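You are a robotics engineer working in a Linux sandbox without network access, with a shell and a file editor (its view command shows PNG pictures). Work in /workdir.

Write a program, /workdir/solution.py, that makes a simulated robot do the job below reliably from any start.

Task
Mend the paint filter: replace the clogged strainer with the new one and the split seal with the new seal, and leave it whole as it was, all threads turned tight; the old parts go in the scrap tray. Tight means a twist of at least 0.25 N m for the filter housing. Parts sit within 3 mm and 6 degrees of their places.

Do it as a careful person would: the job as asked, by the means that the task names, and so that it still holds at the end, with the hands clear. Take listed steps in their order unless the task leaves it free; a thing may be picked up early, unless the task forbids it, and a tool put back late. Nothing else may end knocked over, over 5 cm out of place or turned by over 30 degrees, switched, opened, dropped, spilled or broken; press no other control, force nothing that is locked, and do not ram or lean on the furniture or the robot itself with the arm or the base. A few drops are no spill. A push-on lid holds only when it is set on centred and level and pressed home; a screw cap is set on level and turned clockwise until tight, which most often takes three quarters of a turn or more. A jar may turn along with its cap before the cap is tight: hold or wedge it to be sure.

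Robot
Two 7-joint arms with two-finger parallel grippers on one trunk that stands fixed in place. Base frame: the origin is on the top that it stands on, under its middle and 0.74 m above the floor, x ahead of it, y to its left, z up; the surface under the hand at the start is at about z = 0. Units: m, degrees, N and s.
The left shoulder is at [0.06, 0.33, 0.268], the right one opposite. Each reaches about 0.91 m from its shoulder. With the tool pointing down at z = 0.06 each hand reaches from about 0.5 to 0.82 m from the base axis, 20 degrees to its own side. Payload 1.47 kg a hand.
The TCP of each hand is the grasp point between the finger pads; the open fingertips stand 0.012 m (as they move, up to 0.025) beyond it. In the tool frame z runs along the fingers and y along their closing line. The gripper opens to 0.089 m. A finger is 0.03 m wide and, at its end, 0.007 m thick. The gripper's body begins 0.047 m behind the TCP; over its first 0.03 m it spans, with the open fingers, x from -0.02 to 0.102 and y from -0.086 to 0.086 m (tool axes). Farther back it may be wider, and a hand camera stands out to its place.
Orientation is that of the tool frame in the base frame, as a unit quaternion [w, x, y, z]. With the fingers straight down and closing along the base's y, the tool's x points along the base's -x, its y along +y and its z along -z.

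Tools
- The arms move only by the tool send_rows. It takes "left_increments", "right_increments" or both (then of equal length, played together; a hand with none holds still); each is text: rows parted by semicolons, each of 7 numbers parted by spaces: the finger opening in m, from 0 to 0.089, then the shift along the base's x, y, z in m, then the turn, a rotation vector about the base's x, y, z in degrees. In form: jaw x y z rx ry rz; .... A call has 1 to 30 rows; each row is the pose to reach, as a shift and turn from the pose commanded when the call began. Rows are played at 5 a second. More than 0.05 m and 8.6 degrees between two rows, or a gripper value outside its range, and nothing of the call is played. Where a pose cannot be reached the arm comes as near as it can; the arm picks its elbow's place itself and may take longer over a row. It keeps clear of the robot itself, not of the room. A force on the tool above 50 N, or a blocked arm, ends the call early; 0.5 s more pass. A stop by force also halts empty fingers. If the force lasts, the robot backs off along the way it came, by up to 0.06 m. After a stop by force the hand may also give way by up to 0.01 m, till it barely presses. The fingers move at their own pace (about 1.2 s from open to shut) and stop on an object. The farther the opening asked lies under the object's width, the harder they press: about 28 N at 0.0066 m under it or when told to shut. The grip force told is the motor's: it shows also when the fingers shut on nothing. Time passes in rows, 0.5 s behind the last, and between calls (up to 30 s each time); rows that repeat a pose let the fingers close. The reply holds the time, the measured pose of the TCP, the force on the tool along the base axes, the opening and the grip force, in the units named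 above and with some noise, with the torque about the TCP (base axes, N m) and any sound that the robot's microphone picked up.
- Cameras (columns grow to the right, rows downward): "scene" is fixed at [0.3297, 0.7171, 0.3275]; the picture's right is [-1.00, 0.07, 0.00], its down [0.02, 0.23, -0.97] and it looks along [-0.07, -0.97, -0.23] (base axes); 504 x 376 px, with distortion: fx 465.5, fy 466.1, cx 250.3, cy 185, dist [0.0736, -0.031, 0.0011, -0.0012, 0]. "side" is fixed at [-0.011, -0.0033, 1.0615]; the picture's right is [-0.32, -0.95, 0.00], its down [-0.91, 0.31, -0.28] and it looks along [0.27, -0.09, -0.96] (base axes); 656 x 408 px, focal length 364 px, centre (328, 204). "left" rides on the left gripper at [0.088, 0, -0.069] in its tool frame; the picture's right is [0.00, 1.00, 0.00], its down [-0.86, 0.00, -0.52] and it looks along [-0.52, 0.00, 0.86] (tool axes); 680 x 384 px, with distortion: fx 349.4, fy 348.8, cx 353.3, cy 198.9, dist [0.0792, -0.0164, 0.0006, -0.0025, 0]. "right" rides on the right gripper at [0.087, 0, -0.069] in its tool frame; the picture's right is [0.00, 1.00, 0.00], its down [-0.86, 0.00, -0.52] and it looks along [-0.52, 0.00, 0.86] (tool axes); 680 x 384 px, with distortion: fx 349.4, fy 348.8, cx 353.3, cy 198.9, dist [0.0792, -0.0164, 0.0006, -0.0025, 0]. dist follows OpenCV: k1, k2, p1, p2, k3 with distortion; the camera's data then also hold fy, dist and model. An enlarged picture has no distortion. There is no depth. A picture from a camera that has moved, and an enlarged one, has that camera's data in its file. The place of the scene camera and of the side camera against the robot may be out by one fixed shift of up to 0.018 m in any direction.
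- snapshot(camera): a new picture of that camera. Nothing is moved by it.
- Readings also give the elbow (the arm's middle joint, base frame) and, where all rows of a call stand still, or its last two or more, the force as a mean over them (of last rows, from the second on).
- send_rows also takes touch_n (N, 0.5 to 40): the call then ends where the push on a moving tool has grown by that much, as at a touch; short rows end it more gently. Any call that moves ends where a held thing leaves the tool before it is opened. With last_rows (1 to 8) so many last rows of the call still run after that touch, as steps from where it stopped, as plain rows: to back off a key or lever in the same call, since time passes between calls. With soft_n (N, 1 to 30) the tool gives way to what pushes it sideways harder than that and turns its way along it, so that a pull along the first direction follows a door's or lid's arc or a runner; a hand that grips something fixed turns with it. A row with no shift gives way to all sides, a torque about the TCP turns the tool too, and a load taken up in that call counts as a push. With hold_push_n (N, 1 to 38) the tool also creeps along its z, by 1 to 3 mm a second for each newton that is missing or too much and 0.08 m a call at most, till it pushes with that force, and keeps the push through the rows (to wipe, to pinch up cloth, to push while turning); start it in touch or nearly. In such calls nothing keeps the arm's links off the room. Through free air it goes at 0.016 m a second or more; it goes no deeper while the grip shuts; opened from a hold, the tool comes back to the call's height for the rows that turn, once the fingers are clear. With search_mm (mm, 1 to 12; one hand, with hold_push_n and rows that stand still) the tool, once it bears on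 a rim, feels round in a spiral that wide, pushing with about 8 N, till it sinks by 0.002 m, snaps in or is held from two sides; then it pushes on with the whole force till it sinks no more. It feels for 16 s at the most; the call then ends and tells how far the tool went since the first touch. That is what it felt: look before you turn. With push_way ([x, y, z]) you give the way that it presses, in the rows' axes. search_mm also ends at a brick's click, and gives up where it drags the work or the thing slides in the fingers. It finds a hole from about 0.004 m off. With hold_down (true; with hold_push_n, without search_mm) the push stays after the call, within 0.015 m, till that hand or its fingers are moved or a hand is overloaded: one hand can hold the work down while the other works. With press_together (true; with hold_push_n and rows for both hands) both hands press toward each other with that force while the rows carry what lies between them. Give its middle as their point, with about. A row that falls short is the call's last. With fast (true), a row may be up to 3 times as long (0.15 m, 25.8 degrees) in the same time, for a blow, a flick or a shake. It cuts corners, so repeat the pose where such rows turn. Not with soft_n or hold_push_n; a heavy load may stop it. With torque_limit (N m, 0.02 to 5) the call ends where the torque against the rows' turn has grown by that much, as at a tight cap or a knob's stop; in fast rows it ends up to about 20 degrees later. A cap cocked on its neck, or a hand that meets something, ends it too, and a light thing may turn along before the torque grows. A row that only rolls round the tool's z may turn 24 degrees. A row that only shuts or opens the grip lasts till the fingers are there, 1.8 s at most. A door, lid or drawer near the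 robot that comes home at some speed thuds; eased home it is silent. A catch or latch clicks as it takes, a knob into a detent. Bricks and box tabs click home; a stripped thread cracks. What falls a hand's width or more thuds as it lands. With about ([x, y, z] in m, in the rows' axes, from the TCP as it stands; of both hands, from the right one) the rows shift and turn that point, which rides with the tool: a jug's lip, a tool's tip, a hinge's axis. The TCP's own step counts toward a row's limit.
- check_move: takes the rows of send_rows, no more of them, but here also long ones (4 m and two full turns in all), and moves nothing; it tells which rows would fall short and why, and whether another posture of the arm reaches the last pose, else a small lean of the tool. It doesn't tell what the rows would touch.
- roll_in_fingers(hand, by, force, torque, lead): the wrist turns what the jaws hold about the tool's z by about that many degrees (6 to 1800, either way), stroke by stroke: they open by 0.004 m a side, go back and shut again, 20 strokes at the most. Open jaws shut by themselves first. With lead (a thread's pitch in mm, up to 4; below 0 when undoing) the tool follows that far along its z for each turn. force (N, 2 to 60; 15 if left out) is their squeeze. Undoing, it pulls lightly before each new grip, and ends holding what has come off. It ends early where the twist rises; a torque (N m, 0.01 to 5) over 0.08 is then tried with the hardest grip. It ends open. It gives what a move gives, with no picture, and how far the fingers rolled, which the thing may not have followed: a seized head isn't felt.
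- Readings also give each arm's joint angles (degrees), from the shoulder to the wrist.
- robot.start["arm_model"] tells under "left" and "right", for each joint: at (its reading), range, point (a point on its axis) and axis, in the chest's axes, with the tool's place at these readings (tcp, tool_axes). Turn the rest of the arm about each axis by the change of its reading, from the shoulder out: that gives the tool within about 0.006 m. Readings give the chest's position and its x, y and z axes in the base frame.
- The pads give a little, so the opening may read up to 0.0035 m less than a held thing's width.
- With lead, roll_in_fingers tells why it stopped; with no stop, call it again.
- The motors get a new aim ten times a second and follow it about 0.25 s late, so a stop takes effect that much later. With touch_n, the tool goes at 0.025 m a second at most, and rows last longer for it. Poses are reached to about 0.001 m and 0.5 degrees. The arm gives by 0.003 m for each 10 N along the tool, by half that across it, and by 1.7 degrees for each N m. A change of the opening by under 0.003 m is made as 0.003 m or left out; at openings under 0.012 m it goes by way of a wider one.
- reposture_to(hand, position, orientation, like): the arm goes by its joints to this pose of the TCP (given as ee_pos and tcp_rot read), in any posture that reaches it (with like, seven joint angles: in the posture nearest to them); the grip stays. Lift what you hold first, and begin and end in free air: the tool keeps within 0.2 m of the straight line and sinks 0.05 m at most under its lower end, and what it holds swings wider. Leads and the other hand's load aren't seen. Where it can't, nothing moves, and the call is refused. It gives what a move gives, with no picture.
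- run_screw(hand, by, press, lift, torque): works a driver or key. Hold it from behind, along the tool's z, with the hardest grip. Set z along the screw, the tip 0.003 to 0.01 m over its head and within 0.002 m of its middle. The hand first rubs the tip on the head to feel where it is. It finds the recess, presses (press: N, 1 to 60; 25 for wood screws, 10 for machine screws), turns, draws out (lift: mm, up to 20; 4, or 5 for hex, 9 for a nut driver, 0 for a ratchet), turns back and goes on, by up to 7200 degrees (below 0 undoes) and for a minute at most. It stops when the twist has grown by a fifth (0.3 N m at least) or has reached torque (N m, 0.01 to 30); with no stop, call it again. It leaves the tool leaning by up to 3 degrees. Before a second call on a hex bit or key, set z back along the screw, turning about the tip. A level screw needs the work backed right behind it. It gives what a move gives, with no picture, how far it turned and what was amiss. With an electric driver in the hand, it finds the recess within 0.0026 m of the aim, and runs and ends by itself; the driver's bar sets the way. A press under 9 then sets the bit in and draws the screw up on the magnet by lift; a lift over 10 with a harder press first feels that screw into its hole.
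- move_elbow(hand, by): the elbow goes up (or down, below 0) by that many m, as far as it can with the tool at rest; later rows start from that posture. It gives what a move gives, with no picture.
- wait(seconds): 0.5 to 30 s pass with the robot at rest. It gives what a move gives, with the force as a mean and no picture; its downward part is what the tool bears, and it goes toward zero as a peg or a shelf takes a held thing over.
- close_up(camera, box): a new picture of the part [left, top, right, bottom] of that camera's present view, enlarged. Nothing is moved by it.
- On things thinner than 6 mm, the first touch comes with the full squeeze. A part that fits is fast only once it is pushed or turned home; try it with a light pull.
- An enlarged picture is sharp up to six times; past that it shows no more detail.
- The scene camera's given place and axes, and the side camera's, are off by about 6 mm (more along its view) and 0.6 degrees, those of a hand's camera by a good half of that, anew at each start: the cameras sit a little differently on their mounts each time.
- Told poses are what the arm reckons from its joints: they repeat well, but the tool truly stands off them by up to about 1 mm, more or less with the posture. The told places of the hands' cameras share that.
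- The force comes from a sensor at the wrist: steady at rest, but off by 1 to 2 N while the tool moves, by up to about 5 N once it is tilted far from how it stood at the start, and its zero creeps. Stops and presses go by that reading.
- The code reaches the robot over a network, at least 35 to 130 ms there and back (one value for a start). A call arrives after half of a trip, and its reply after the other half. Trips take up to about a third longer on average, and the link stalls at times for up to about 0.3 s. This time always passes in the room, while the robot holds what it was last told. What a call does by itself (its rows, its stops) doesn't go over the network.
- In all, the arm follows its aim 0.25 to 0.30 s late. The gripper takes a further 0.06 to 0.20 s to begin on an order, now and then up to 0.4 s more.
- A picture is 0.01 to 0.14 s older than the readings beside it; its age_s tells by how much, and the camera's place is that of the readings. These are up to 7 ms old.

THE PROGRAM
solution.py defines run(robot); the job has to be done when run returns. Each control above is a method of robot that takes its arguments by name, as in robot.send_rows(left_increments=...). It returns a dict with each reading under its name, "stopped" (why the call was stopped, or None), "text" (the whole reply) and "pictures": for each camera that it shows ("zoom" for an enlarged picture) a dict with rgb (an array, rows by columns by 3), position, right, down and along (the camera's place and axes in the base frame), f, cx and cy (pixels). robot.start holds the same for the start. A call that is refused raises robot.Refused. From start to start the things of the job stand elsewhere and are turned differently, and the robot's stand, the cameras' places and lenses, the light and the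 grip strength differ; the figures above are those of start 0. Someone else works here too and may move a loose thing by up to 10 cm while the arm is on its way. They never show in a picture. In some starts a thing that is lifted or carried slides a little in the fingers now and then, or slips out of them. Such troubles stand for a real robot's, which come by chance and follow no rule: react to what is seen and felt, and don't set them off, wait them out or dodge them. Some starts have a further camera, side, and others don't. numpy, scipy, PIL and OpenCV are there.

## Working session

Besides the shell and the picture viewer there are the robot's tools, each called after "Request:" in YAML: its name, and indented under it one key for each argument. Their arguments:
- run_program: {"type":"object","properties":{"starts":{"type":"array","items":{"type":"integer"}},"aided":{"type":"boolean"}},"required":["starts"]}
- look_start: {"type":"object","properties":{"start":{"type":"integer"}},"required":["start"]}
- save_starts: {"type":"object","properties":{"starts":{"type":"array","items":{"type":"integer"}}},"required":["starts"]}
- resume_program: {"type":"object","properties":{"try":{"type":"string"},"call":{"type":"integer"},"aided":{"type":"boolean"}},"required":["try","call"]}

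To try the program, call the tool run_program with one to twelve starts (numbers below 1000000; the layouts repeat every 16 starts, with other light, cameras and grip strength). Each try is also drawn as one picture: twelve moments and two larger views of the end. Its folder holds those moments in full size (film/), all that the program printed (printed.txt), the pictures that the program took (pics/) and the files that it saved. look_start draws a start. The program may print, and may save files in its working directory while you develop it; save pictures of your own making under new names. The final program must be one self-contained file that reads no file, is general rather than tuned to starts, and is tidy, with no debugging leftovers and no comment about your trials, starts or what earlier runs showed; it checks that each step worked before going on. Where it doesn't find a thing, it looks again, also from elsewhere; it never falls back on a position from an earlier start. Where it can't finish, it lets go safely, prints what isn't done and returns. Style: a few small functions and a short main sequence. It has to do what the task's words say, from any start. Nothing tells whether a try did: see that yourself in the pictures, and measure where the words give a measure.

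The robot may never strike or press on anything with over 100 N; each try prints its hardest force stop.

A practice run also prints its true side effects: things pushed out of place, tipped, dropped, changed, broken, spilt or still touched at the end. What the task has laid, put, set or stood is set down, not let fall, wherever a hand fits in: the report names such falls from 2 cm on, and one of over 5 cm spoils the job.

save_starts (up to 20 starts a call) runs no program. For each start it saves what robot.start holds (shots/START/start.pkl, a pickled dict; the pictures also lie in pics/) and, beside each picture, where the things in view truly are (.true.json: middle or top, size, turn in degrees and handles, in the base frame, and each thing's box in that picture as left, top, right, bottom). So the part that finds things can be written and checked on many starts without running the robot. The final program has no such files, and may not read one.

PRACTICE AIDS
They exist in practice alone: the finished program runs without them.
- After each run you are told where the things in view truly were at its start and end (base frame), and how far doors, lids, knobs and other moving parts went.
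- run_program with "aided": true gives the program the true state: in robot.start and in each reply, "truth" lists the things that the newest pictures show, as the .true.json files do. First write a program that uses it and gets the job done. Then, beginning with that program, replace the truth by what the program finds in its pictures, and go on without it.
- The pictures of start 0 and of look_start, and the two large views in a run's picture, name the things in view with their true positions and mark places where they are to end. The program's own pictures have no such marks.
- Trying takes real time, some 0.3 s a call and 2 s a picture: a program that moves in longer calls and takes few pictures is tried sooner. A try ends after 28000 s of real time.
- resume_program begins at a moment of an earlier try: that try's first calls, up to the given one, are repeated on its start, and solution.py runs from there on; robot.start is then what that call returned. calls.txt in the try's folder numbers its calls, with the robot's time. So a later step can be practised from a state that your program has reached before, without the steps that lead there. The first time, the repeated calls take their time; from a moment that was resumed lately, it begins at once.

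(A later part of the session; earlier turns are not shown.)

```bash
cd /workdir && sed -n 330,650p dev/main.py
```

```text
def pose_scores(views, earlier, part, floor, middles, axes):
    """How well poses fit a part's colour, where the earlier views lack it, and its outline (if they are few)."""
    points = middles[:, None] + (colour_points(part)[0] - part.height / 2 * UP) @ frames(axes, UP + 0.01)
    floating = abs(middles[:, 2] - floor - resting_height(part, axes))
    scores = colour_share(views, part.colour, points) * solidity(views, points) / (1 + np.minimum(floating, 0.01) / 0.04)
    if len(axes) <= 3000:
        feet = middles - axes * part.height / 2
        edges, seen = np.sum([view.edge_score(*outline(part, feet, axes, view.eye), CLEAR_EDGE) for view in views], 0)
        scores *= (edges / CLEAR_EDGE / (seen + 0.3)) ** 2
    return scores if floor else scores * (1 - 0.8 * colour_share(earlier, part.colour, points)) ** 2


def find_pose(views, earlier, part, place):
    """How a part lies near a place: guesses close in on the best fit, and upright is preferred if it fits too."""
    random, floor = np.random.default_rng(0), place[2]
    middles, axes = first_guesses(part, place, random)
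    for kept, brood, scatter in ROUNDS:
        scores = pose_scores(views, earlier, part, floor, middles, axes)
        best = np.repeat(np.argsort(-scores)[:kept], brood)
        middles = middles[best] + random.normal(0, scatter, (len(best), 3))
        axes = unit(axes[best] + random.normal(0, scatter / max(part.height / 2, part.radius), (len(best), 3)))
    score, middle, axis = scores.max(), middles[0], axes[0]
    if ribs(views, middle, -axis) > ribs(views, middle, axis) if part is HOUSING else not part.knob and axis[2] < 0:
        axis = -axis
    dbg('  pose', part.name, place, middle, axis, score)
    foot = spot(views, part, at_height(middle, floor + THREAD_LENGTH * (part is HOUSING and floor > 0))[None])
    if foot is not None and tilt(axis) < 30:
        upright = foot + part.height / 2 * UP
        ratio = pose_scores(views, earlier, part, floor, upright[None], UP[None])[0] / score
        dbg('  ratio', ratio, tilt(axis), middle[2] - upright[2])
        if ratio > 0.4:
            return Find(1.5 * score, upright, UP, floor)
    return Find(score, middle, axis, floor)


def leads(views, earlier, part, places):
    """The places that show most of a part's colour that the earlier views did not."""
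    inside = circle(np.hypot(*colour_points(part)[0][0, :2]), min(part.radius, part.height / 2))
    outside = circle(part.height / 2 + part.radius + 0.015, 0.01)
    now, before = (colour_score(pictures, part.colour, inside, outside, places) for pictures in (views, earlier))
    return [place for place, _ in peaks(places, (now - np.maximum(before, 0)) * solidity(views, places[:, None] + inside), 4, 0.06)]


def spot_tray(views, centres):
    """The tray's middle and turn, searched round these centres; None if it is not there."""
    ticks = np.linspace(-1, 1, 7)
    border = np.array([[x, y] for x in ticks for y in ticks if max(abs(x), abs(y)) == 1])
    inside = np.vstack([at_height(border * (TRAY_HALF - 0.006), 0.03), at_height(border[::3] * 0.04, 0.02)])
    outside = at_height(border * (TRAY_HALF + 0.008), 0.03)
    centre = centres[colour_score(views, "red", circle(0.045, 0.02), circle(0.13, 0.02), centres).argmax()]
    yaw = 0
    for shifts, turns in ((square(0.04, 0.008), range(0, 180, 12)), (square(0.008, 0.002), range(-9, 10, 3))):
        scores = np.array([colour_score(views, "red", turned(yaw + turn).apply(inside), turned(yaw + turn).apply(outside),
                                        centre + shifts) for turn in turns])
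        turn, shift = np.unravel_index(scores.argmax(), scores.shape)
        centre, yaw = centre + shifts[shift], yaw + turns[turn]
    dbg('  tray', centre, yaw, scores.max())
    return (centre, yaw) if scores.max() > 0.4 else None


def carve(views):
    """A map of heights over the bench: a place is free where bare wood is seen through it."""
    levels = np.r_[0:0.1:0.01, 0.1:0.42:0.02]
    free = []
    for z in levels:
        pixels = [view.project(at_height(GRID, z)) for view in views]
        bare = sum(sample(view.bench, at) > 0.5 for view, at in zip(views, pixels))
        seen = sum(sample(view.clear, at) > 0.5 for view, at in zip(views, pixels))
        free.append(bare >= np.clip(seen / 3, 1, 2))
    free = np.array(free)
    free[:5] = np.logical_and.accumulate(free[4::-1])[::-1]  # a pipe may run over bare wood
    return np.where(free.any(0), levels[free.argmax(0)], 0.45)


# ---------------------------------------------------------------- moving

class Hand:
    """One arm with its gripper and camera."""

    def __init__(self, robot, side):
        self.robot, self.side, self.reply = robot, side, robot.start
        self.model = robot.start["arm_model"][side]
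        self.base = np.array(self.model["point"][0][:2])
        self.outward = np.sign(self.base[1])
        self.sense = self.model["axis"][0][2]
        self.jaw, self.aim, self.bias = OPEN, self.tool, np.zeros(3)

    def read(self, name):
        return np.array(self.reply[f"{self.side}_{name}"])

    @property
    def position(self):
        return self.read("ee_pos")

    @property
    def tool(self):
        return Rotation.from_quat(self.read("tcp_rot"), scalar_first=True)

    @property
    def twist(self):
        """The tool's heading, counted from the direction in which the arm stretches."""
        return -self.sense * self.read("joint angles")[6]

    def orientation(self, point, twist, pitch=0):
        return pointing_down(azimuth(point[:2] - self.base) + twist, pitch)

    def link(self, joints):
        """How the angles of the first so many joints turn and shift the link behind them."""
        turn, shift = np.eye(3), np.array(self.robot.start["chest position"])
        for axis, point, at, angle in zip(self.model["axis"], self.model["point"], self.model["at"], joints):
            step = Rotation.from_rotvec(unit(np.array(axis)) * (angle - at), degrees=True).as_matrix()
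            shift, turn = shift + turn @ (point - step @ point), turn @ step
        return turn, shift

    def tool_pose(self, joints):
        turn, shift = self.link(joints)
        return turn @ self.model["tcp"] + shift, Rotation.from_matrix(turn @ np.transpose(self.model["tool_axes"]))

    def forearm(self, joints):
        """Points under the half of the forearm that is next to the wrist."""
        turn, shift = self.link(joints[:4])
        line = np.linspace(self.model["point"][3], self.model["point"][5], 11)[4:] @ turn.T + shift
        return (line[:, None] + np.vstack([circle(0.025, -0.08), circle(0.05, -0.06)])).reshape(-1, 3)

    def posture(self, point, twist, pitch=0):
        """Joint angles that reach a pose with the elbow up; None if there are none."""
        def miss(angles):
            at, tool = self.tool_pose(np.insert(angles, 2, 0))
            return np.r_[at - point, 0.2 * (tool * aim.inv()).as_rotvec()]
        aim = self.orientation(point, twist, pitch)
        guess = [self.sense * azimuth(point[:2] - self.base), 0, 100, 0, 80, -self.sense * twist]
        bounds = (np.delete(self.model["range"], 2, 0) + [2, -2]).T
        fit = optimize.least_squares(miss, np.clip(guess, *bounds), bounds=bounds)
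        return np.insert(fit.x, 2, 0) if np.linalg.norm(fit.fun) < 0.002 else None

    def note(self, reply):
        """Keep a move's reply; False if the move was stopped."""
        self.reply = reply
        if "left the tool" in (reply["stopped"] or ""):
            raise Slipped
        return not reply["stopped"]

    def swing(self, point, aim, joints):
        try:
            reply = self.robot.reposture_to(hand=self.side, position=point.tolist(), like=[float(a) for a in joints],
                                            orientation=aim.as_quat(scalar_first=True).tolist())
        except self.robot.Refused:
            return False
        self.aim = aim
        return self.note(reply)

    def go(self, point, twist, pitch=0):
        """Swing through free air to a pose; False where that did not work."""
        joints = self.posture(point, twist, pitch)
        return joints is not None and self.swing(point, self.orientation(point, twist, pitch), joints)

    def play(self, rows, **options):
        text = ";".join(" ".join(f"{value:.5f}" for value in (self.jaw, *row)) for row in rows)
        return self.note(self.robot.send_rows(**{f"{self.side}_increments": text}, **options))

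    def slide(self, target, step=0.02, **options):
        """Line up over or under the target, then go to its height; False where a force ended the move."""
        while True:
            shift = target - self.position
            turn = (self.aim * self.tool.inv()).as_rotvec(degrees=True)
            count = int(abs(shift[2]) / step) + 1
            rows = [[*shift[:2], shift[2] * (k + 1) / count, *turn] for k in range(min(count, 28))]
            if not self.play(rows + rows[-1:] * (count <= 28), **options):
                return False
            if count <= 28 or abs(target[2] - self.position[2]) > abs(shift[2]) - step:
                return True

    def rise(self, z):
        if self.position[2] < z - 0.005:
            self.slide(at_height(self.position, z), 0.01)

    def spin(self, twist):
        """Turn the tool on the spot."""
        by = twist - self.twist
        steps = np.linspace(0, by, int(abs(by) / 20) + 2)[1:]
        self.aim = turned(by) * self.aim
        self.play([[0, 0, 0, 0, 0, step] for step in (*steps, by)])

    def comes_away(self):
        """Pull lightly on what is held; False, with the hand back in place, if it is fast."""
        start = self.position
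        loose = self.slide(start + 0.012 * UP, 0.002, touch_n=7)
        if not loose:
            self.slide(start, 0.002)
        return loose

    def fingers(self, gap):
        self.jaw = gap
        self.play([[0] * 6] * 3)

    def look(self):
        self.reply = self.robot.wait(seconds=0.5)
        picture = self.robot.snapshot(camera=self.side)["pictures"][self.side]
        return View(picture, self.position, self.tool, self.read("finger_gap"), self.bias)

    def look_round(self, point, twists):
        return [self.look() for twist in sorted(twists, reverse=bool(self.twist > 0)) if self.go(point, twist)]

    def tighten(self, part):
        """Turn a part clockwise, stroke by stroke; gives how far it went until the twist rose, or 0 if it never did."""
        rolled = 0
        for _ in range(14):
            self.fingers(opening(part))
            self.spin(80)
            self.note(self.robot.roll_in_fingers(hand=self.side, by=150, lead=THREAD_PITCH, force=30, torque=TIGHT))
            self.aim = pointing_down(azimuth(self.tool.apply([1, 0, 0])))
            rolled += self.reply["fingers rolled"]
            if "rose" in (self.reply["stopped"] or ""):
                return rolled
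        return 0

    def holds(self, part):
        return self.read("grip_force") > 5 and abs(self.read("finger_gap") - 2 * part.radius + 0.001) < 0.004


# ---------------------------------------------------------------- the bench

class Bench:
    """What stands where: the fixed surroundings as a map of heights, the filter, the tray and the parts."""

    def __init__(self, views):
        self.views, self.ground = views, carve(views)
        near_wood = ndimage.uniform_filter((self.ground == 0) * 1.0, 41) > 0.15
        feet = at_height(GRID[(self.ground > 0) & near_wood], 0)
        self.feet = {part: spot(views, part, at_height(feet, part.seat * (part is HOUSING)))
                     for part in (HOUSING, NEW_SEAL, NEW_STRAINER)}
        self.tray = spot_tray(views, feet)
        self.axis, self.blocked = self.feet[HOUSING], []

    def complete(self):
        return self.tray is not None and all(foot is not None for foot in self.feet.values())

    def over_tray(self, points, margin):
        centre, yaw = self.tray
        local = (points[..., :2] - centre[:2]) @ turned(yaw).as_matrix()[:2, :2]
        return (abs(local) < TRAY_HALF + margin).all(-1)

    def take_loose_things_off_the_map(self):
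        for part in (NEW_SEAL, NEW_STRAINER):
            self.ground[apart(GRID, self.feet[part]) < part.radius + 0.018] = 0
        self.ground[self.over_tray(GRID, 0.012) | self.over_tray(GRID, 0.025) & (self.ground < 0.25)] = 0
        distance = apart(GRID, self.axis)
        base = np.select([distance < 0.02, distance < 0.045, distance < 0.1], [0.071, 0.051, 0.035], 1)
        self.ground = np.minimum(self.ground, base)

    def things(self, without):
        """A map of the heights of the tray and the parts."""
        heights = TRAY_RIM * (self.over_tray(GRID, 0.004) & ~self.over_tray(GRID, -0.012))
        for part, foot in self.feet.items():
            if part is not without:
                heights = np.maximum(heights, (foot[2] + part.height + 0.005) * (apart(GRID, foot) < part.radius + 0.004))
        return heights

    def by_room(self, hand, part, poses, views):
        """These poses for handling a part, those first that keep the gripper clearest."""
        maps = [(weight * share, ndimage.maximum_filter(heights * scale, size))
                for heights, weight in ((self.ground, 1), (self.things(without=part), 5))
                for size, scale, share in ((1, 1, 1), (5, 1.15, 0.2), (9, 1.3, 0.05))]
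        woods = [(view, view.colour("wood")) for view in views]
        gripper, fingers = gripper_points(opening(part)), finger_points(opening(part))

        def cost(pose):
            tool = hand.orientation(pose.point, pose.twist, pose.pitch)
            body, tips = pose.point + tool.apply(gripper), pose.point + tool.apply(fingers)
            joints = hand.posture(pose.point, pose.twist, pose.pitch)
            if joints is not None and pose.pitch > 45:
                body = np.vstack([body, hand.forearm(joints)])
            clash = sum(weight * np.clip(heights[cells(body)] - body[:, 2], 0, 0.03).sum() for weight, heights in maps)
            if woods and tips[:, 2].min() < 0.02:
                clash += 10 * (1 - np.max([sample(wood, view.project(tips)) for view, wood in woods], 0).mean())
            failed = sum(apart(pose.point, other.point) < 0.012 and abs(pose.twist - other.twist) < 15 and pose.pitch == other.pitch
                         for other in self.blocked)
            return pose.cost + clash + 2 * (joints is None) + 0.5 * failed + 1e-5 * abs(pose.twist - hand.twist)
        ranked = sorted(poses, key=cost)
        dbg('  poses', part.name, len(ranked), [(round(p.twist), round(p.pitch), round(float(cost(p)), 3)) for p in ranked[:3]])
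        return ranked

    def post(self, hand, point, z):
        """The nearest place to a point where the hand can turn all round."""
        reach = apart(GRID, hand.base)
        roomy = GRID[(ndimage.distance_transform_edt(self.ground < 0.25) * CELL > 0.12) & (reach > 0.24) & (reach < 0.86 - 0.8 * z)]
        return at_height(roomy[apart(roomy, point).argmin()], z)

    def free_spots(self, hand, part, near, far):
        """Bare places this near and far from the shoulder, each with a cost: least for room, close to the filter."""
        taken = (self.ground + self.things(without=part) > 0) | self.over_tray(GRID, 0)
        room, spots = (ndimage.distance_transform_edt(~taken) * CELL)[::4, ::4], at_height(GRID[::4, ::4], 0)
        reach = apart(spots, hand.base)
        costs = 0.08 * apart(spots, self.axis) - np.minimum(room, 0.1)
        usable = (near < reach) & (reach < far) & (spots[..., 0] > 0.2) & (room > 0.035)
        return sorted(zip(spots[usable], costs[usable]), key=lambda spot: spot[1])

    def tray_spots(self, hand, part):
        """Places at the tray's ends, each with a cost: the strainer leaves the handier end to the seal."""
        centre, yaw = self.tray
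        corner = at_height(TRAY_HALF - part.radius - 0.02, 0)
        spots = [at_height(centre + turned(yaw).apply(corner * [x, y, 0]), TRAY_FLOOR) for x in (-1, 1) for y in (-1, 0, 1)]
        if part is OLD_SEAL:
            return [(spot, 10 * max(0.07 - apart(spot, self.feet[OLD_STRAINER]), 0)) for spot in spots]
        return [(spot, -abs(apart(spot, hand.base) - 0.45)) for spot in spots]


# ---------------------------------------------------------------- the job

def survey(robot):
    """Look over the bench with both hands, choose the working hand and fold the other arm away."""
    hands = [Hand(robot, side) for side in ("left", "right")]
    for hand in sorted(hands, key=lambda hand: hand.position[1] * hand.outward):
        hand.rise(SURVEY)
        hand.go(np.array([0.36, 0.18 * hand.outward, SURVEY]), 135 * np.sign(hand.twist))
    views = []
    for x in (0.36, 0.28, 0.44):
        for hand in hands:
            views += hand.look_round(np.array([x, 0.18 * hand.outward, SURVEY]), range(-150, 151, 75))
```

```bash
cd /workdir && sed -n 650,960p dev/main.py; cat dev/wrap.py; cat dev/st.sh dev/dg.sh
```

```text
            views += hand.look_round(np.array([x, 0.18 * hand.outward, SURVEY]), range(-150, 151, 75))
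        bench = Bench(views)
        if bench.complete():
            break
    else:
        raise Trouble("the filter, the new parts and the tray were not all found")
    bench.take_loose_things_off_the_map()
    places = np.array([bench.tray[0], *bench.feet.values()])
    worker, idle = sorted(hands, key=lambda hand: np.clip(abs(apart(places, hand.base) - 0.45), 0.23, 1).max())
    joints = [70, 0, -130 if apart(bench.axis, idle.base) < 0.35 else -70, 35, 0, 145, 0]
    idle.swing(*idle.tool_pose(joints), joints)
    return worker, bench


def sight_housing(hand, guess, post, reach):
    """Views from all round give the housing's foot, and how far the camera seems to sit off its told place."""
    def misses(x):
        return np.ravel([x[:2] + view.tool.apply([*x[2:], 0])[:2] - foot[:2] for view, foot in zip(views, feet)])
    views = hand.look_round(post, ALL_ROUND)
    if len(views) < 3:
        raise Trouble("the filter could not be seen from all round")
    feet = [fit_outline(view, HOUSING, guess, reach)[0] for view in views]
    fit = optimize.least_squares(misses, [*guess[:2], 0, 0], loss="soft_l1", f_scale=0.0002).x
    dbg('  sight', misses(fit) * 1000)
    return at_height(fit[:2], guess[2]), at_height(fit[2:], 0)


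def centre_on_filter(hand, bench):
    """Correct the camera from as far as it will look at the bench, then find the filter's axis from close by."""
    rough, hand.bias = sight_housing(hand, bench.axis, bench.post(hand, bench.axis, LOOK + HOUSING.seat + HOUSING.height), 0.016)
    dbg('axis', rough, 'bias', hand.bias, TRUE('filter housing'))
    bench.axis, _ = sight_housing(hand, rough, at_height(rough, 0.25), 0.006)
    dbg('axis', bench.axis, 'bias', hand.bias, TRUE('filter housing'))
    for part in (HOUSING, RETAINER, OLD_STRAINER, CORE, OLD_SEAL):
        bench.feet[part] = at_height(bench.axis, part.seat)


def look_at(hand, bench, part, point, z=LOOK, twists=ALL_ROUND):
    """Views from all round a point, with the other parts that stand on the bench left out."""
    hand.rise(z)
    hand.fingers(OPEN)
    views = hand.look_round(bench.post(hand, point, z), twists)
    for view, (other, foot) in product(views, bench.feet.items()):
        if other is not part and foot[2] < 0.01:
            view.hide(foot + np.vstack([circle(other.radius + 0.004, level) for level in (0, other.height + 0.008)]))
    return views


def search(hand, bench, part, misses=()):
    """Look ever wider for a part that may have fallen or been moved; gives how it lies, and the views."""
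    last, finds = bench.feet[part], []
    earlier = () if part in (NEW_SEAL, NEW_STRAINER) else bench.views
    for lookout, z in [(last, LOOK), *((last + shift, SURVEY) for shift in (0, *circle(0.25, 0, 4)))]:
        views = look_at(hand, bench, part, lookout, z)
        area = at_height(GRID[(bench.ground < 0.1) & (apart(GRID, hand.position) < 1.2 * z)], 0)
        rough = [find_pose(views, earlier, part, place) for place in leads(views, earlier, part, area) + [at_height(bench.axis, part.seat)]]
        find = max(rough, key=lambda find: find.score * all(apart(find.middle, seen.middle) > 0.03 for seen in finds))
        dbg('far', part.name, z, np.round([f.score for f in rough], 2), find.middle, TRUE(part.name))
        if z != LOOK or apart(find.middle, lookout) > 0.05:
            views = look_at(hand, bench, part, find.middle)
            find = find_pose(views, earlier, part, at_height(bench.axis if find.floor else find.middle, find.floor))
        dbg('near', part.name, find.score, find.middle, tilt(find.axis), azimuth(find.axis), TRUE(part.name))
        if find.score > part.sure:
            bench.feet[part] = at_height(find.middle, find.floor)
            return find, views
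        finds.append(find)
    find = max(finds, key=lambda find: find.score / (0.04 + apart(find.middle, last) ** 2) / 2 ** count_near(misses, find.middle))
    if find.score < FAINT or len(misses) > 5:
        raise Trouble(f"the {part.name} was not found")
    dbg('weak', part.name, find.score, find.middle)
    return find, ()


def locate(hand, bench, part):
    """Measure a part where it was left, or else search for it; gives how it lies, and the views."""
    foot, views = bench.feet[part], ()
    if apart(foot, bench.axis) > 0.005:
        views = look_at(hand, bench, part, foot, twists=(-120, 0, 120))
        foot = spot(views, part, foot + square(0.02, 0.004))
        dbg('locate', part.name, 'guess', bench.feet[part], foot, len(views), TRUE(part.name))
        if foot is None:
            return search(hand, bench, part)
    bench.feet[part] = foot
    return Find(np.inf, foot + part.height / 2 * UP, UP, foot[2]), views


def from_above(part, *spots):
    """The poses that hold a standing part at these spots, each of which is a foot with a cost."""
    return [Pose(foot + part.grasp * UP, twist, 0, cost) for foot, cost in spots for twist in range(-160, 161, 10)]


def hover(hand, bench, part, poses, z, views=()):
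    """Swing over that one of these poses which leaves the gripper most room, and give it."""
    hand.rise(z)
    if hand.position[2] < z - 0.04:
        raise Slipped
    for pose in bench.by_room(hand, part, poses, views)[:40]:
        over, post = at_height(pose.point, z), bench.post(hand, pose.point, z)
        direct = apart(post, over) < 0.02 and not pose.pitch
        if (direct or hand.go(post, pose.twist)) and hand.go(over, pose.twist, pose.pitch):
            return pose
    raise Trouble(f"the place of the {part.name} is out of reach")


def grasp(hand, bench, part, poses, views=(), middle=0):
    """Take a part; what the fingers meet before they are down by its middle is put on the map."""
    pose = hover(hand, bench, part, poses, LOOK, views)
    target, hand.jaw = pose.point, opening(part)
    hand.slide(at_height(target, LOOK))
    if hand.slide(target + 0.008 * UP, 0.005, touch_n=6):
        hand.slide(target, 0.002, touch_n=6)
    tips = hand.position + hand.tool.apply(finger_points(hand.jaw))
    if hand.position[2] < target[2] + 0.004 or tips[:, 2].min() < middle:
        hand.fingers(0)
    else:
        np.maximum.at(bench.ground, cells(tips), tips[:, 2].min() + 0.02)
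        bench.blocked.append(pose)
    dbg('grasp', part.name, hand.holds(part), 'off', (hand.position - target) * 1000, 'F', hand.tool.inv().apply(hand.read('contact_force')))
    return hand.holds(part)


def lower(hand, bench, part, poses, near=0.02):
    """Carry the held part to one of these poses and lower it until it touches; gives how far over the pose that was."""
    target = hover(hand, bench, part, poses, CARRY + part.grasp).point
    if hand.slide(target + near * UP, 0.005, touch_n=4):
        hand.slide(target - 0.008 * UP, 0.0015, touch_n=3)
    dbg('touch', part.name, (hand.position[2] - target[2]) * 1000)
    return hand.position[2] - target[2]


def let_go(hand, bench, part):
    """Open the fingers and rise; shutting them again shows whether the part stayed behind."""
    if not hand.holds(part):
        raise Slipped
    start = hand.position
    bench.feet[part] = at_height(bench.axis, part.seat) if apart(start, bench.axis) < 0.015 else at_height(start, 0)
    for extra in (0, 0.012, 0.024):
        hand.fingers(min(opening(part) + extra, OPEN))
        hand.slide(at_height(start, max(start[2] + 0.07, part.height + 0.05)), 0.01)
        hand.fingers(0)
        dbg('let go', part.name, not hand.holds(part), bench.feet[part])
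        if not hand.holds(part):
            return
        hand.slide(start - 0.01 * UP, 0.003, touch_n=3)
    raise Trouble(f"the {part.name} clings to the fingers")


def park(hand, bench, part):
    lower(hand, bench, part, from_above(part, *bench.free_spots(hand, part, 0.24, 0.62)[:2]))
    let_go(hand, bench, part)
    return True


def in_tray(hand, bench, part):
    """Look for the tray again, and tell whether it is round the part."""
    centre, _ = bench.tray
    bench.tray = spot_tray(look_at(hand, bench, None, centre, twists=(-120, 0, 120)), centre + square(0.13, 0.01))
    dbg('tray', bench.tray, TRUE('scrap tray'))
    if bench.tray is None:
        raise Trouble("the tray was not found")
    return bench.over_tray(bench.feet[part], -0.012)


def scrap(hand, bench, part):
    """Set an old part down on the tray's floor; if something higher is met, park it to try afresh."""
    if lower(hand, bench, part, from_above(part, *bench.tray_spots(hand, part))) < 0.018:
        let_go(hand, bench, part)
    else:
        park(hand, bench, part)
    return in_tray(hand, bench, part)


def insert(hand, bench, part):
    """Lower a part into the filter, feeling for the way in; False if it has to be taken afresh."""
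    rest = at_height(bench.axis, part.seat + THREAD_LENGTH * (part is HOUSING))
    home = rest[2] + part.grasp
    if lower(hand, bench, part, from_above(part, (rest, 0)), part.entry - rest[2] + 0.015) > 0.003 and hand.holds(part):
        hand.play([[0] * 6] * 5, hold_push_n=6, search_mm=3)
        dbg('searched', part.name, (hand.position - at_height(rest, home)) * 1000)
        hand.slide(at_height(hand.position, home - 0.006), 0.0015, touch_n=3)
        dbg('touch', part.name, (hand.position - at_height(rest, home)) * 1000)
    high = hand.position[2] - home
    if high > 0.008 and hand.holds(part):
        return not park(hand, bench, part)
    let_go(hand, bench, part)
    return abs(high) < 0.003


def take_off(hand, bench, part):
    """Turn the housing anticlockwise, stroke by stroke, until it comes away under a light pull, and park it."""
    for _ in range(12):
        if hand.comes_away():
            return park(hand, bench, part)
        hand.fingers(opening(part))
        hand.spin(-120)
        hand.fingers(0)
        hand.spin(120)
    raise Trouble("the housing does not come off")


def screw_on(hand, bench, part):
    """Set the housing on and tighten it; it has to take its whole thread before the twist rises."""
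    if not (insert(hand, bench, part) and grasp(hand, bench, part, from_above(part, (bench.feet[part], 0)))):
        return False
    rolled = hand.tighten(part)
    dbg('tight', rolled, rolled > 0)
    if rolled < 800:
        hand.fingers(0)
        return not take_off(hand, bench, part)
    hand.rise(SURVEY)
    return True


def setting_down(part, middle, axis):
    """The pitch and the TCP's height that set down a part held this way, upright or else flat, and a cost."""
    pitches = np.arange(-30, 91)
    tools = Rotation.from_euler("XY", [[180, pitch] for pitch in pitches], degrees=True)
    axes = tools.apply(axis)
    heights = resting_height(part, axes) - tools.apply(middle)[:, 2]
    drops = np.maximum(0.001 - heights - (tools.as_matrix()[:, 2] @ gripper_points(2 * part.radius).T).min(1), 0)
    leans = np.arctan2(apart(axes, UP), axes[:, 2] if part.knob else abs(axes[:, 2]))
    stands = (leans < 0.6 * np.arctan2(part.radius, part.height / 2)) & (drops < 0.003)
    costs = np.where(stands, leans + 100 * drops, 1.2 + abs(leans - np.pi / 2) + 30 * drops)
    return pitches[costs.argmin()], (heights + drops)[costs.argmin()], costs.min()


def side_grips(hand, part, middle, axis):
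    """Poses that take a part across its axis; those cost more from which it cannot be swung upright."""
    levels = np.linspace(-1, 1, 5) * (part.height / 2 - 0.01) if part.height > 0.05 else [0.016 - part.height / 2]
    headings = range(0, 360, 20) if abs(axis[2]) > 0.96 else (azimuth(axis), azimuth(-axis))
    for level, heading, pitch in product(levels, headings, (-30, -15, 0, 15, 30, 45)):
        tool = pointing_down(heading, pitch)
        tip = middle + level * axis + tool.apply(0.012 * UP)
        tip[2] = max(tip[2], 0.002 + 0.015 * np.sin(np.radians(abs(pitch))))
        point = tip - tool.apply(fingertip(2 * part.radius) * UP)
        held = tool.inv().apply([middle - point, axis])
        if held[0, 2] - resting_height(part, held[1]) > -0.042:
            _, height, cost = setting_down(part, *held)
            cost = 0.4 * cost + 0.003 * abs(pitch + 15) + 3 * abs(height - 0.7 * part.height)
            yield Pose(point, wrap(heading - azimuth(point[:2] - hand.base)), pitch, cost)


def stand_up(hand, bench, part, middle, axis):
    """Set a part that is held from the side down elsewhere: upright, if the grip allows."""
    pitch, height, _ = setting_down(part, *hand.tool.inv().apply([middle + 0.012 * UP - hand.position, axis]))
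    dbg('tip', part.name, pitch, height, _)
    spots = [(spot, cost + 0.5 * (apart(spot, middle) < 0.08)) for spot, cost in bench.free_spots(hand, part, 0.38, 0.58)[::3]]
    lower(hand, bench, part, [Pose(at_height(spot, height), twist, pitch, cost) for spot, cost in spots for twist in (-90, -65, 65, 90)])
    let_go(hand, bench, part)
    hand.rise(CARRY + 0.07)
    hand.go(hand.position, np.sign(hand.twist) * 90)


def move(hand, bench, part, put):
    """Take a part and put it somewhere, starting afresh whenever it was missed, lost or misplaced."""
    misses = []
    for attempt in range(14):
        try:
            (score, middle, axis, _), views = search(hand, bench, part, misses) if attempt else locate(hand, bench, part)
            rests = score > part.sure and middle[2] < resting_height(part, axis) + 0.012
            if put is scrap and rests and (part is OLD_SEAL or attempt > 4) and in_tray(hand, bench, part):
                return
            if axis is UP and 0.215 < apart(middle, hand.base) < 0.69 and count_near(misses, middle) % 3 == 0:
                if not grasp(hand, bench, part, from_above(part, (middle - part.height / 2 * UP, 0)), views):
                    misses.append(middle)
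                elif put(hand, bench, part):
                    return
            elif grasp(hand, bench, part, side_grips(hand, part, middle, axis), views, middle[2]) and hand.comes_away():
                stand_up(hand, bench, part, middle, axis)
            else:
                misses.append(middle)
        except Slipped:
            bench.feet[part] = at_height(hand.position, 0)
            dbg('slipped', part.name, hand.position)
        hand.fingers(opening(part))
    raise Trouble(f"the {part.name} could not be put in its place")


def withdraw(hand):
    """Set down whatever is still held, and take the hand away."""
    with suppress(Slipped):
        if hand.read("grip_force") > 5 and hand.read("finger_gap") > 0.005:
            hand.slide(at_height(hand.position, 0.02), 0.005, touch_n=4)
    hand.fingers(min(hand.read("finger_gap") + 0.012, OPEN))
    hand.rise(SURVEY)


STEPS = [(HOUSING, take_off), (RETAINER, park), (OLD_STRAINER, scrap), (CORE, park), (OLD_SEAL, scrap),
         (NEW_SEAL, insert), (CORE, insert), (NEW_STRAINER, insert), (RETAINER, insert), (HOUSING, screw_on)]


def run(robot):
    hand, steps = None, list(STEPS)
    try:
        hand, bench = survey(robot)
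        dbg('survey', hand.side, *[(p.name, np.round(f, 3), TRUE(p.name)) for p, f in bench.feet.items()], bench.tray, TRUE('scrap tray'))
        centre_on_filter(hand, bench)
        while steps:
            move(hand, bench, *steps[0])
            steps.pop(0)
    except (Trouble, robot.Refused) as trouble:
        if hand:
            withdraw(hand)
        print(f"Stopped: {trouble}. Not done:", ", ".join(f"{put.__name__.replace('_', ' ')} the {part.name}" for part, put in steps))


# ---- development wrapper ----
import pickle as _pickle, time as _time, builtins as _b
class _Spy:
    def __init__(s, robot):
        s._r = robot; s.start = robot.start; s.Refused = robot.Refused; s.n = 0; s.f = open('log.txt', 'w'); s.truth = {}; s.seenmove = set(); s.fresh = set(); s.last = {}
        s.keep('start', robot.start)
    def keep(s, name, r):
        if 'truth' in r:
            t = r['truth']; t = t['things'] if isinstance(t, dict) else t
            new = {th['name']: th for th in t if 'centre' in th}
            for k, th in new.items():
                o = s.truth.get(k)
                if o and k in ('scrap tray', 'leaflet', 'new seal', 'new strainer') and k not in s.seenmove and np.linalg.norm(np.subtract(o['centre'], th['centre'])) > 0.004 and abs(o['centre'][2] - th['centre'][2]) < 0.01:
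                    s.f.write(f">> MOVED {k} {o['centre']} -> {th['centre']} yaw {o['yaw']}->{th['yaw']}\n"); s.seenmove.add(k)
            s.truth.update(new); s.fresh = set(new)
        if r.get('pictures'):
            q = dict(r); q['last'] = s.last; q['pictures'] = {k: {a: b for a, b in v.items() if a != 'rgb'} | {'png': cv2.imencode('.png', v['rgb'][..., ::-1])[1]} for k, v in r['pictures'].items()}
            _pickle.dump(q, open(f'v{s.n:03d}.pkl', 'wb'))
    def __getattr__(s, name):
        def call(**k):
            s.n += 1
            a = {x: (y.split(';')[-1].strip() + f' /{y.count(";") + 1}' if x.endswith('increments') else y) for x, y in k.items()}
            try: r = getattr(s._r, name)(**k)
            except s.Refused as e:
                s.f.write(f'#{s.n} {name} {a} REFUSED {e}\n'); s.f.flush(); raise
            h = k.get('hand') or ('right' if 'right_increments' in k or k.get('camera') == 'right' else 'left')
            extra = ' | '.join(l for l in r['text'].split('\n') if not l.startswith(('left_', 'right_', 'chest', 'clock', 'stops so', 'left joints', 'right joints')))
            if name == 'wait': pass
            elif name == 'snapshot': s.f.write(f'#{s.n} snap {k["camera"]}\n')
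            elif h + '_ee_pos' in r:
                s.f.write(f"#{s.n} t={r['clock']} {name} {list(a.values())} p={r[h+'_ee_pos']} F={r[h+'_contact_force']} Tz={r[h+'_torque'][2]} gap={r[h+'_finger_gap']} g={r[h+'_grip_force']} q={[round(v) for v in r[h+'_joint angles']]} {extra}\n")
            else: s.f.write(f'#{s.n} {name} {a} {extra}\n')
            if 'left_ee_pos' in r: s.last = {x: y for x, y in r.items() if x.endswith(('ee_pos', 'tcp_rot', 'finger_gap'))}
            s.f.flush(); s.keep(name, r)
            return r
        return call
_run = run
def run(robot):
    global SPY
    SPY = _Spy(robot)
    def both(*a):
        _b.print(*a); SPY.f.write('>> ' + ' '.join(map(str, a)) + '\n'); SPY.f.flush()
    globals()['print'] = both
    _run(SPY)
def dbg(*a):
    SPY.f.write('.. ' + ' '.join(str(np.round(x, 4)) if isinstance(x, (np.ndarray, float, np.floating)) else str(x) for x in a) + '\n'); SPY.f.flush()

def TRUE(name):
    name = name if name in SPY.truth else 'filter ' + name
    t = SPY.truth.get(name)
    return None if t is None else f"T{t['centre']}t{t['tilt']}" + ('' if name in SPY.fresh else '?')
def HELD(hand, part):
    name = part.name if part.name in SPY.truth else 'filter ' + part.name
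    t = SPY.truth.get(name)
    if t is None: return None
    return f"inhand {np.round(hand.tool.inv().apply(t['centre'] - hand.position) * 1000, 1)} tilt {t['tilt']} gap {hand.read('finger_gap')}" + ('' if name in SPY.fresh else '?')
#!/bin/bash
grep -E "^(\.\.|>> [^M])|REFUSED|fell short|short|left the tool|its limit|blocked" /workdir/runs/$1/log.txt | grep -vE "^\.\.   (cand|pose |tray)|^\.\. (survey|axis)" | sed -E 's/np\.float64//g; s/array//g; s/ +/ /g; s/ q=\[[^]]*\]//; s/ F \[.*//; s/reposture_to \[.(left|right)., \[[^]]*\], \[[^]]*\], \[[^]]*\]\]/repo \1/' | cut -c1-${2:-170}
#!/bin/bash
# digest of the steps with trouble only
/workdir/dev/st.sh $1 ${2:-130} | grep -vE "poses|^.. far|tray|sight|ratio|let go .* True|locate" | sed -E 's/^\.\. //; s/off \[.*//; s/([0-9]\.[0-9]{3})[0-9]/\1/g; s/([0-9]{2}\.)[0-9]{3}/\1/g' | awk '/^STEP/{if(bad)printf "%s",buf; buf="";bad=0} {if($0~/^slipped|^touch/){}else if($0~/^grasp .* True/)sub(/\n$/," G\n",buf); else buf=buf $0 "\n"; if($0~/INJECTED|slipped|False|searched|Stopped|near|REFUSED|short/)bad=1} END{if(bad)printf "%s",buf}'
```

```bash
cd /workdir && cp dev/main.py dev/main_v7.py && grep -v "^ *dbg(" dev/main.py | awk 'length>120{print NR": "length": "$0}'; cat dev/ed.py; ls runs | tail -5; du -sh runs; df -h . | tail -1; python3 -m pyflakes --version; python3 -m pycodestyle --version
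```

```text
32: 126: ROUNDS = ((400, 25, 0.004), (600, 5, 0.002), (100, 20, 0.002), (50, 30, 0.0015), (20, 50, 0.001), (10, 50, 0.0005), (1, 1, 0))
122: 122:     points = [[x, sign * (gap / 2 + out), tip - up] for x in (-0.016, 0, 0.016) for sign in (-1, 1) for out, up in finger]
180: 133:                 "pale": np.min([ndimage.gaussian_filter(self.steepness, 2) / 0.02 - 1, 2 - shade / 0.2, 3 + (red + green) / 0.1], 0),
194: 126:             bare = ndimage.binary_propagation(bare, mask=ndimage.binary_opening(plain & (pale | (warm > 0.14)), iterations=3))
235: 124:             edges.append((np.stack(np.broadcast_arrays(radius * limb, radius * across, steps), -1), UP, shown & (limb < 1)))
236: 121:     for z, faces_eye in ((0, level < 0), (part.height, level > part.height))[:bool(part.bore) * (1 if part.knob else 2)]:
314: 122:     shades = [sample(view.light, view.project(middle + wall @ frames(axis, view.eye - middle))).mean(0) for view in views]
335: 121:     scores = colour_share(views, part.colour, points) * solidity(views, points) / (1 + np.minimum(floating, 0.01) / 0.04)
369: 132:     return [place for place, _ in peaks(places, (now - np.maximum(before, 0)) * solidity(views, places[:, None] + inside), 4, 0.06)]
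381: 122:         scores = np.array([colour_score(views, "red", turned(yaw + turn).apply(inside), turned(yaw + turn).apply(outside),
583: 122:                 heights = np.maximum(heights, (foot[2] + part.height + 0.005) * (apart(GRID, foot) < part.radius + 0.004))
603: 132:             failed = sum(apart(pose.point, other.point) < 0.012 and abs(pose.twist - other.twist) < 15 and pose.pitch == other.pitch
612: 132:         roomy = GRID[(ndimage.distance_transform_edt(self.ground < 0.25) * CELL > 0.12) & (reach > 0.24) & (reach < 0.86 - 0.8 * z)]
628: 124:         spots = [at_height(centre + turned(yaw).apply(corner * [x, y, 0]), TRAY_FLOOR) for x in (-1, 1) for y in (-1, 0, 1)]
673: 129:     rough, hand.bias = sight_housing(hand, bench.axis, bench.post(hand, bench.axis, LOOK + HOUSING.seat + HOUSING.height), 0.016)
697: 140:         rough = [find_pose(views, earlier, part, place) for place in leads(views, earlier, part, area) + [at_height(bench.axis, part.seat)]]
706: 130:     find = max(finds, key=lambda find: find.score / (0.04 + apart(find.middle, last) ** 2) / 2 ** count_near(misses, find.middle))
876: 127:     spots = [(spot, cost + 0.5 * (apart(spot, middle) < 0.08)) for spot, cost in bench.free_spots(hand, part, 0.38, 0.58)[::3]]
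877: 137:     lower(hand, bench, part, [Pose(at_height(spot, height), twist, pitch, cost) for spot, cost in spots for twist in (-90, -65, 65, 90)])
888: 121:             (score, middle, axis, _), views = search(hand, bench, part, misses) if attempt else locate(hand, bench, part)
931: 134:         print(f"Stopped: {trouble}. Not done:", ", ".join(f"{put.__name__.replace('_', ' ')} the {part.name}" for part, put in steps))
class Ed:
    def __init__(s, f='/workdir/dev/main.py'): s.f=f; s.s=open(f).read()
    def swap(s,old,new):
        assert s.s.count(old)==1,(s.s.count(old),old)
        s.s=s.s.replace(old,new)
    def between(s,a,b,new):
        assert s.s.count(a)==1,(s.s.count(a),a)
        i=s.s.index(a); j=s.s.index(b,i+1) if b else len(s.s)
        s.s=s.s[:i]+new+s.s[j:]
    def __enter__(s): return s
    def __exit__(s,t,*a):
        if t is None: open(s.f,'w').write(s.s)
028_start92
029_start93
029_start94
029_start95
030_start110
5.8G	runs
/dev/vda        252G  7.3G   74G   9% /
python3.13: No module named pyflakes
python3.13: No module named pycodestyle
```

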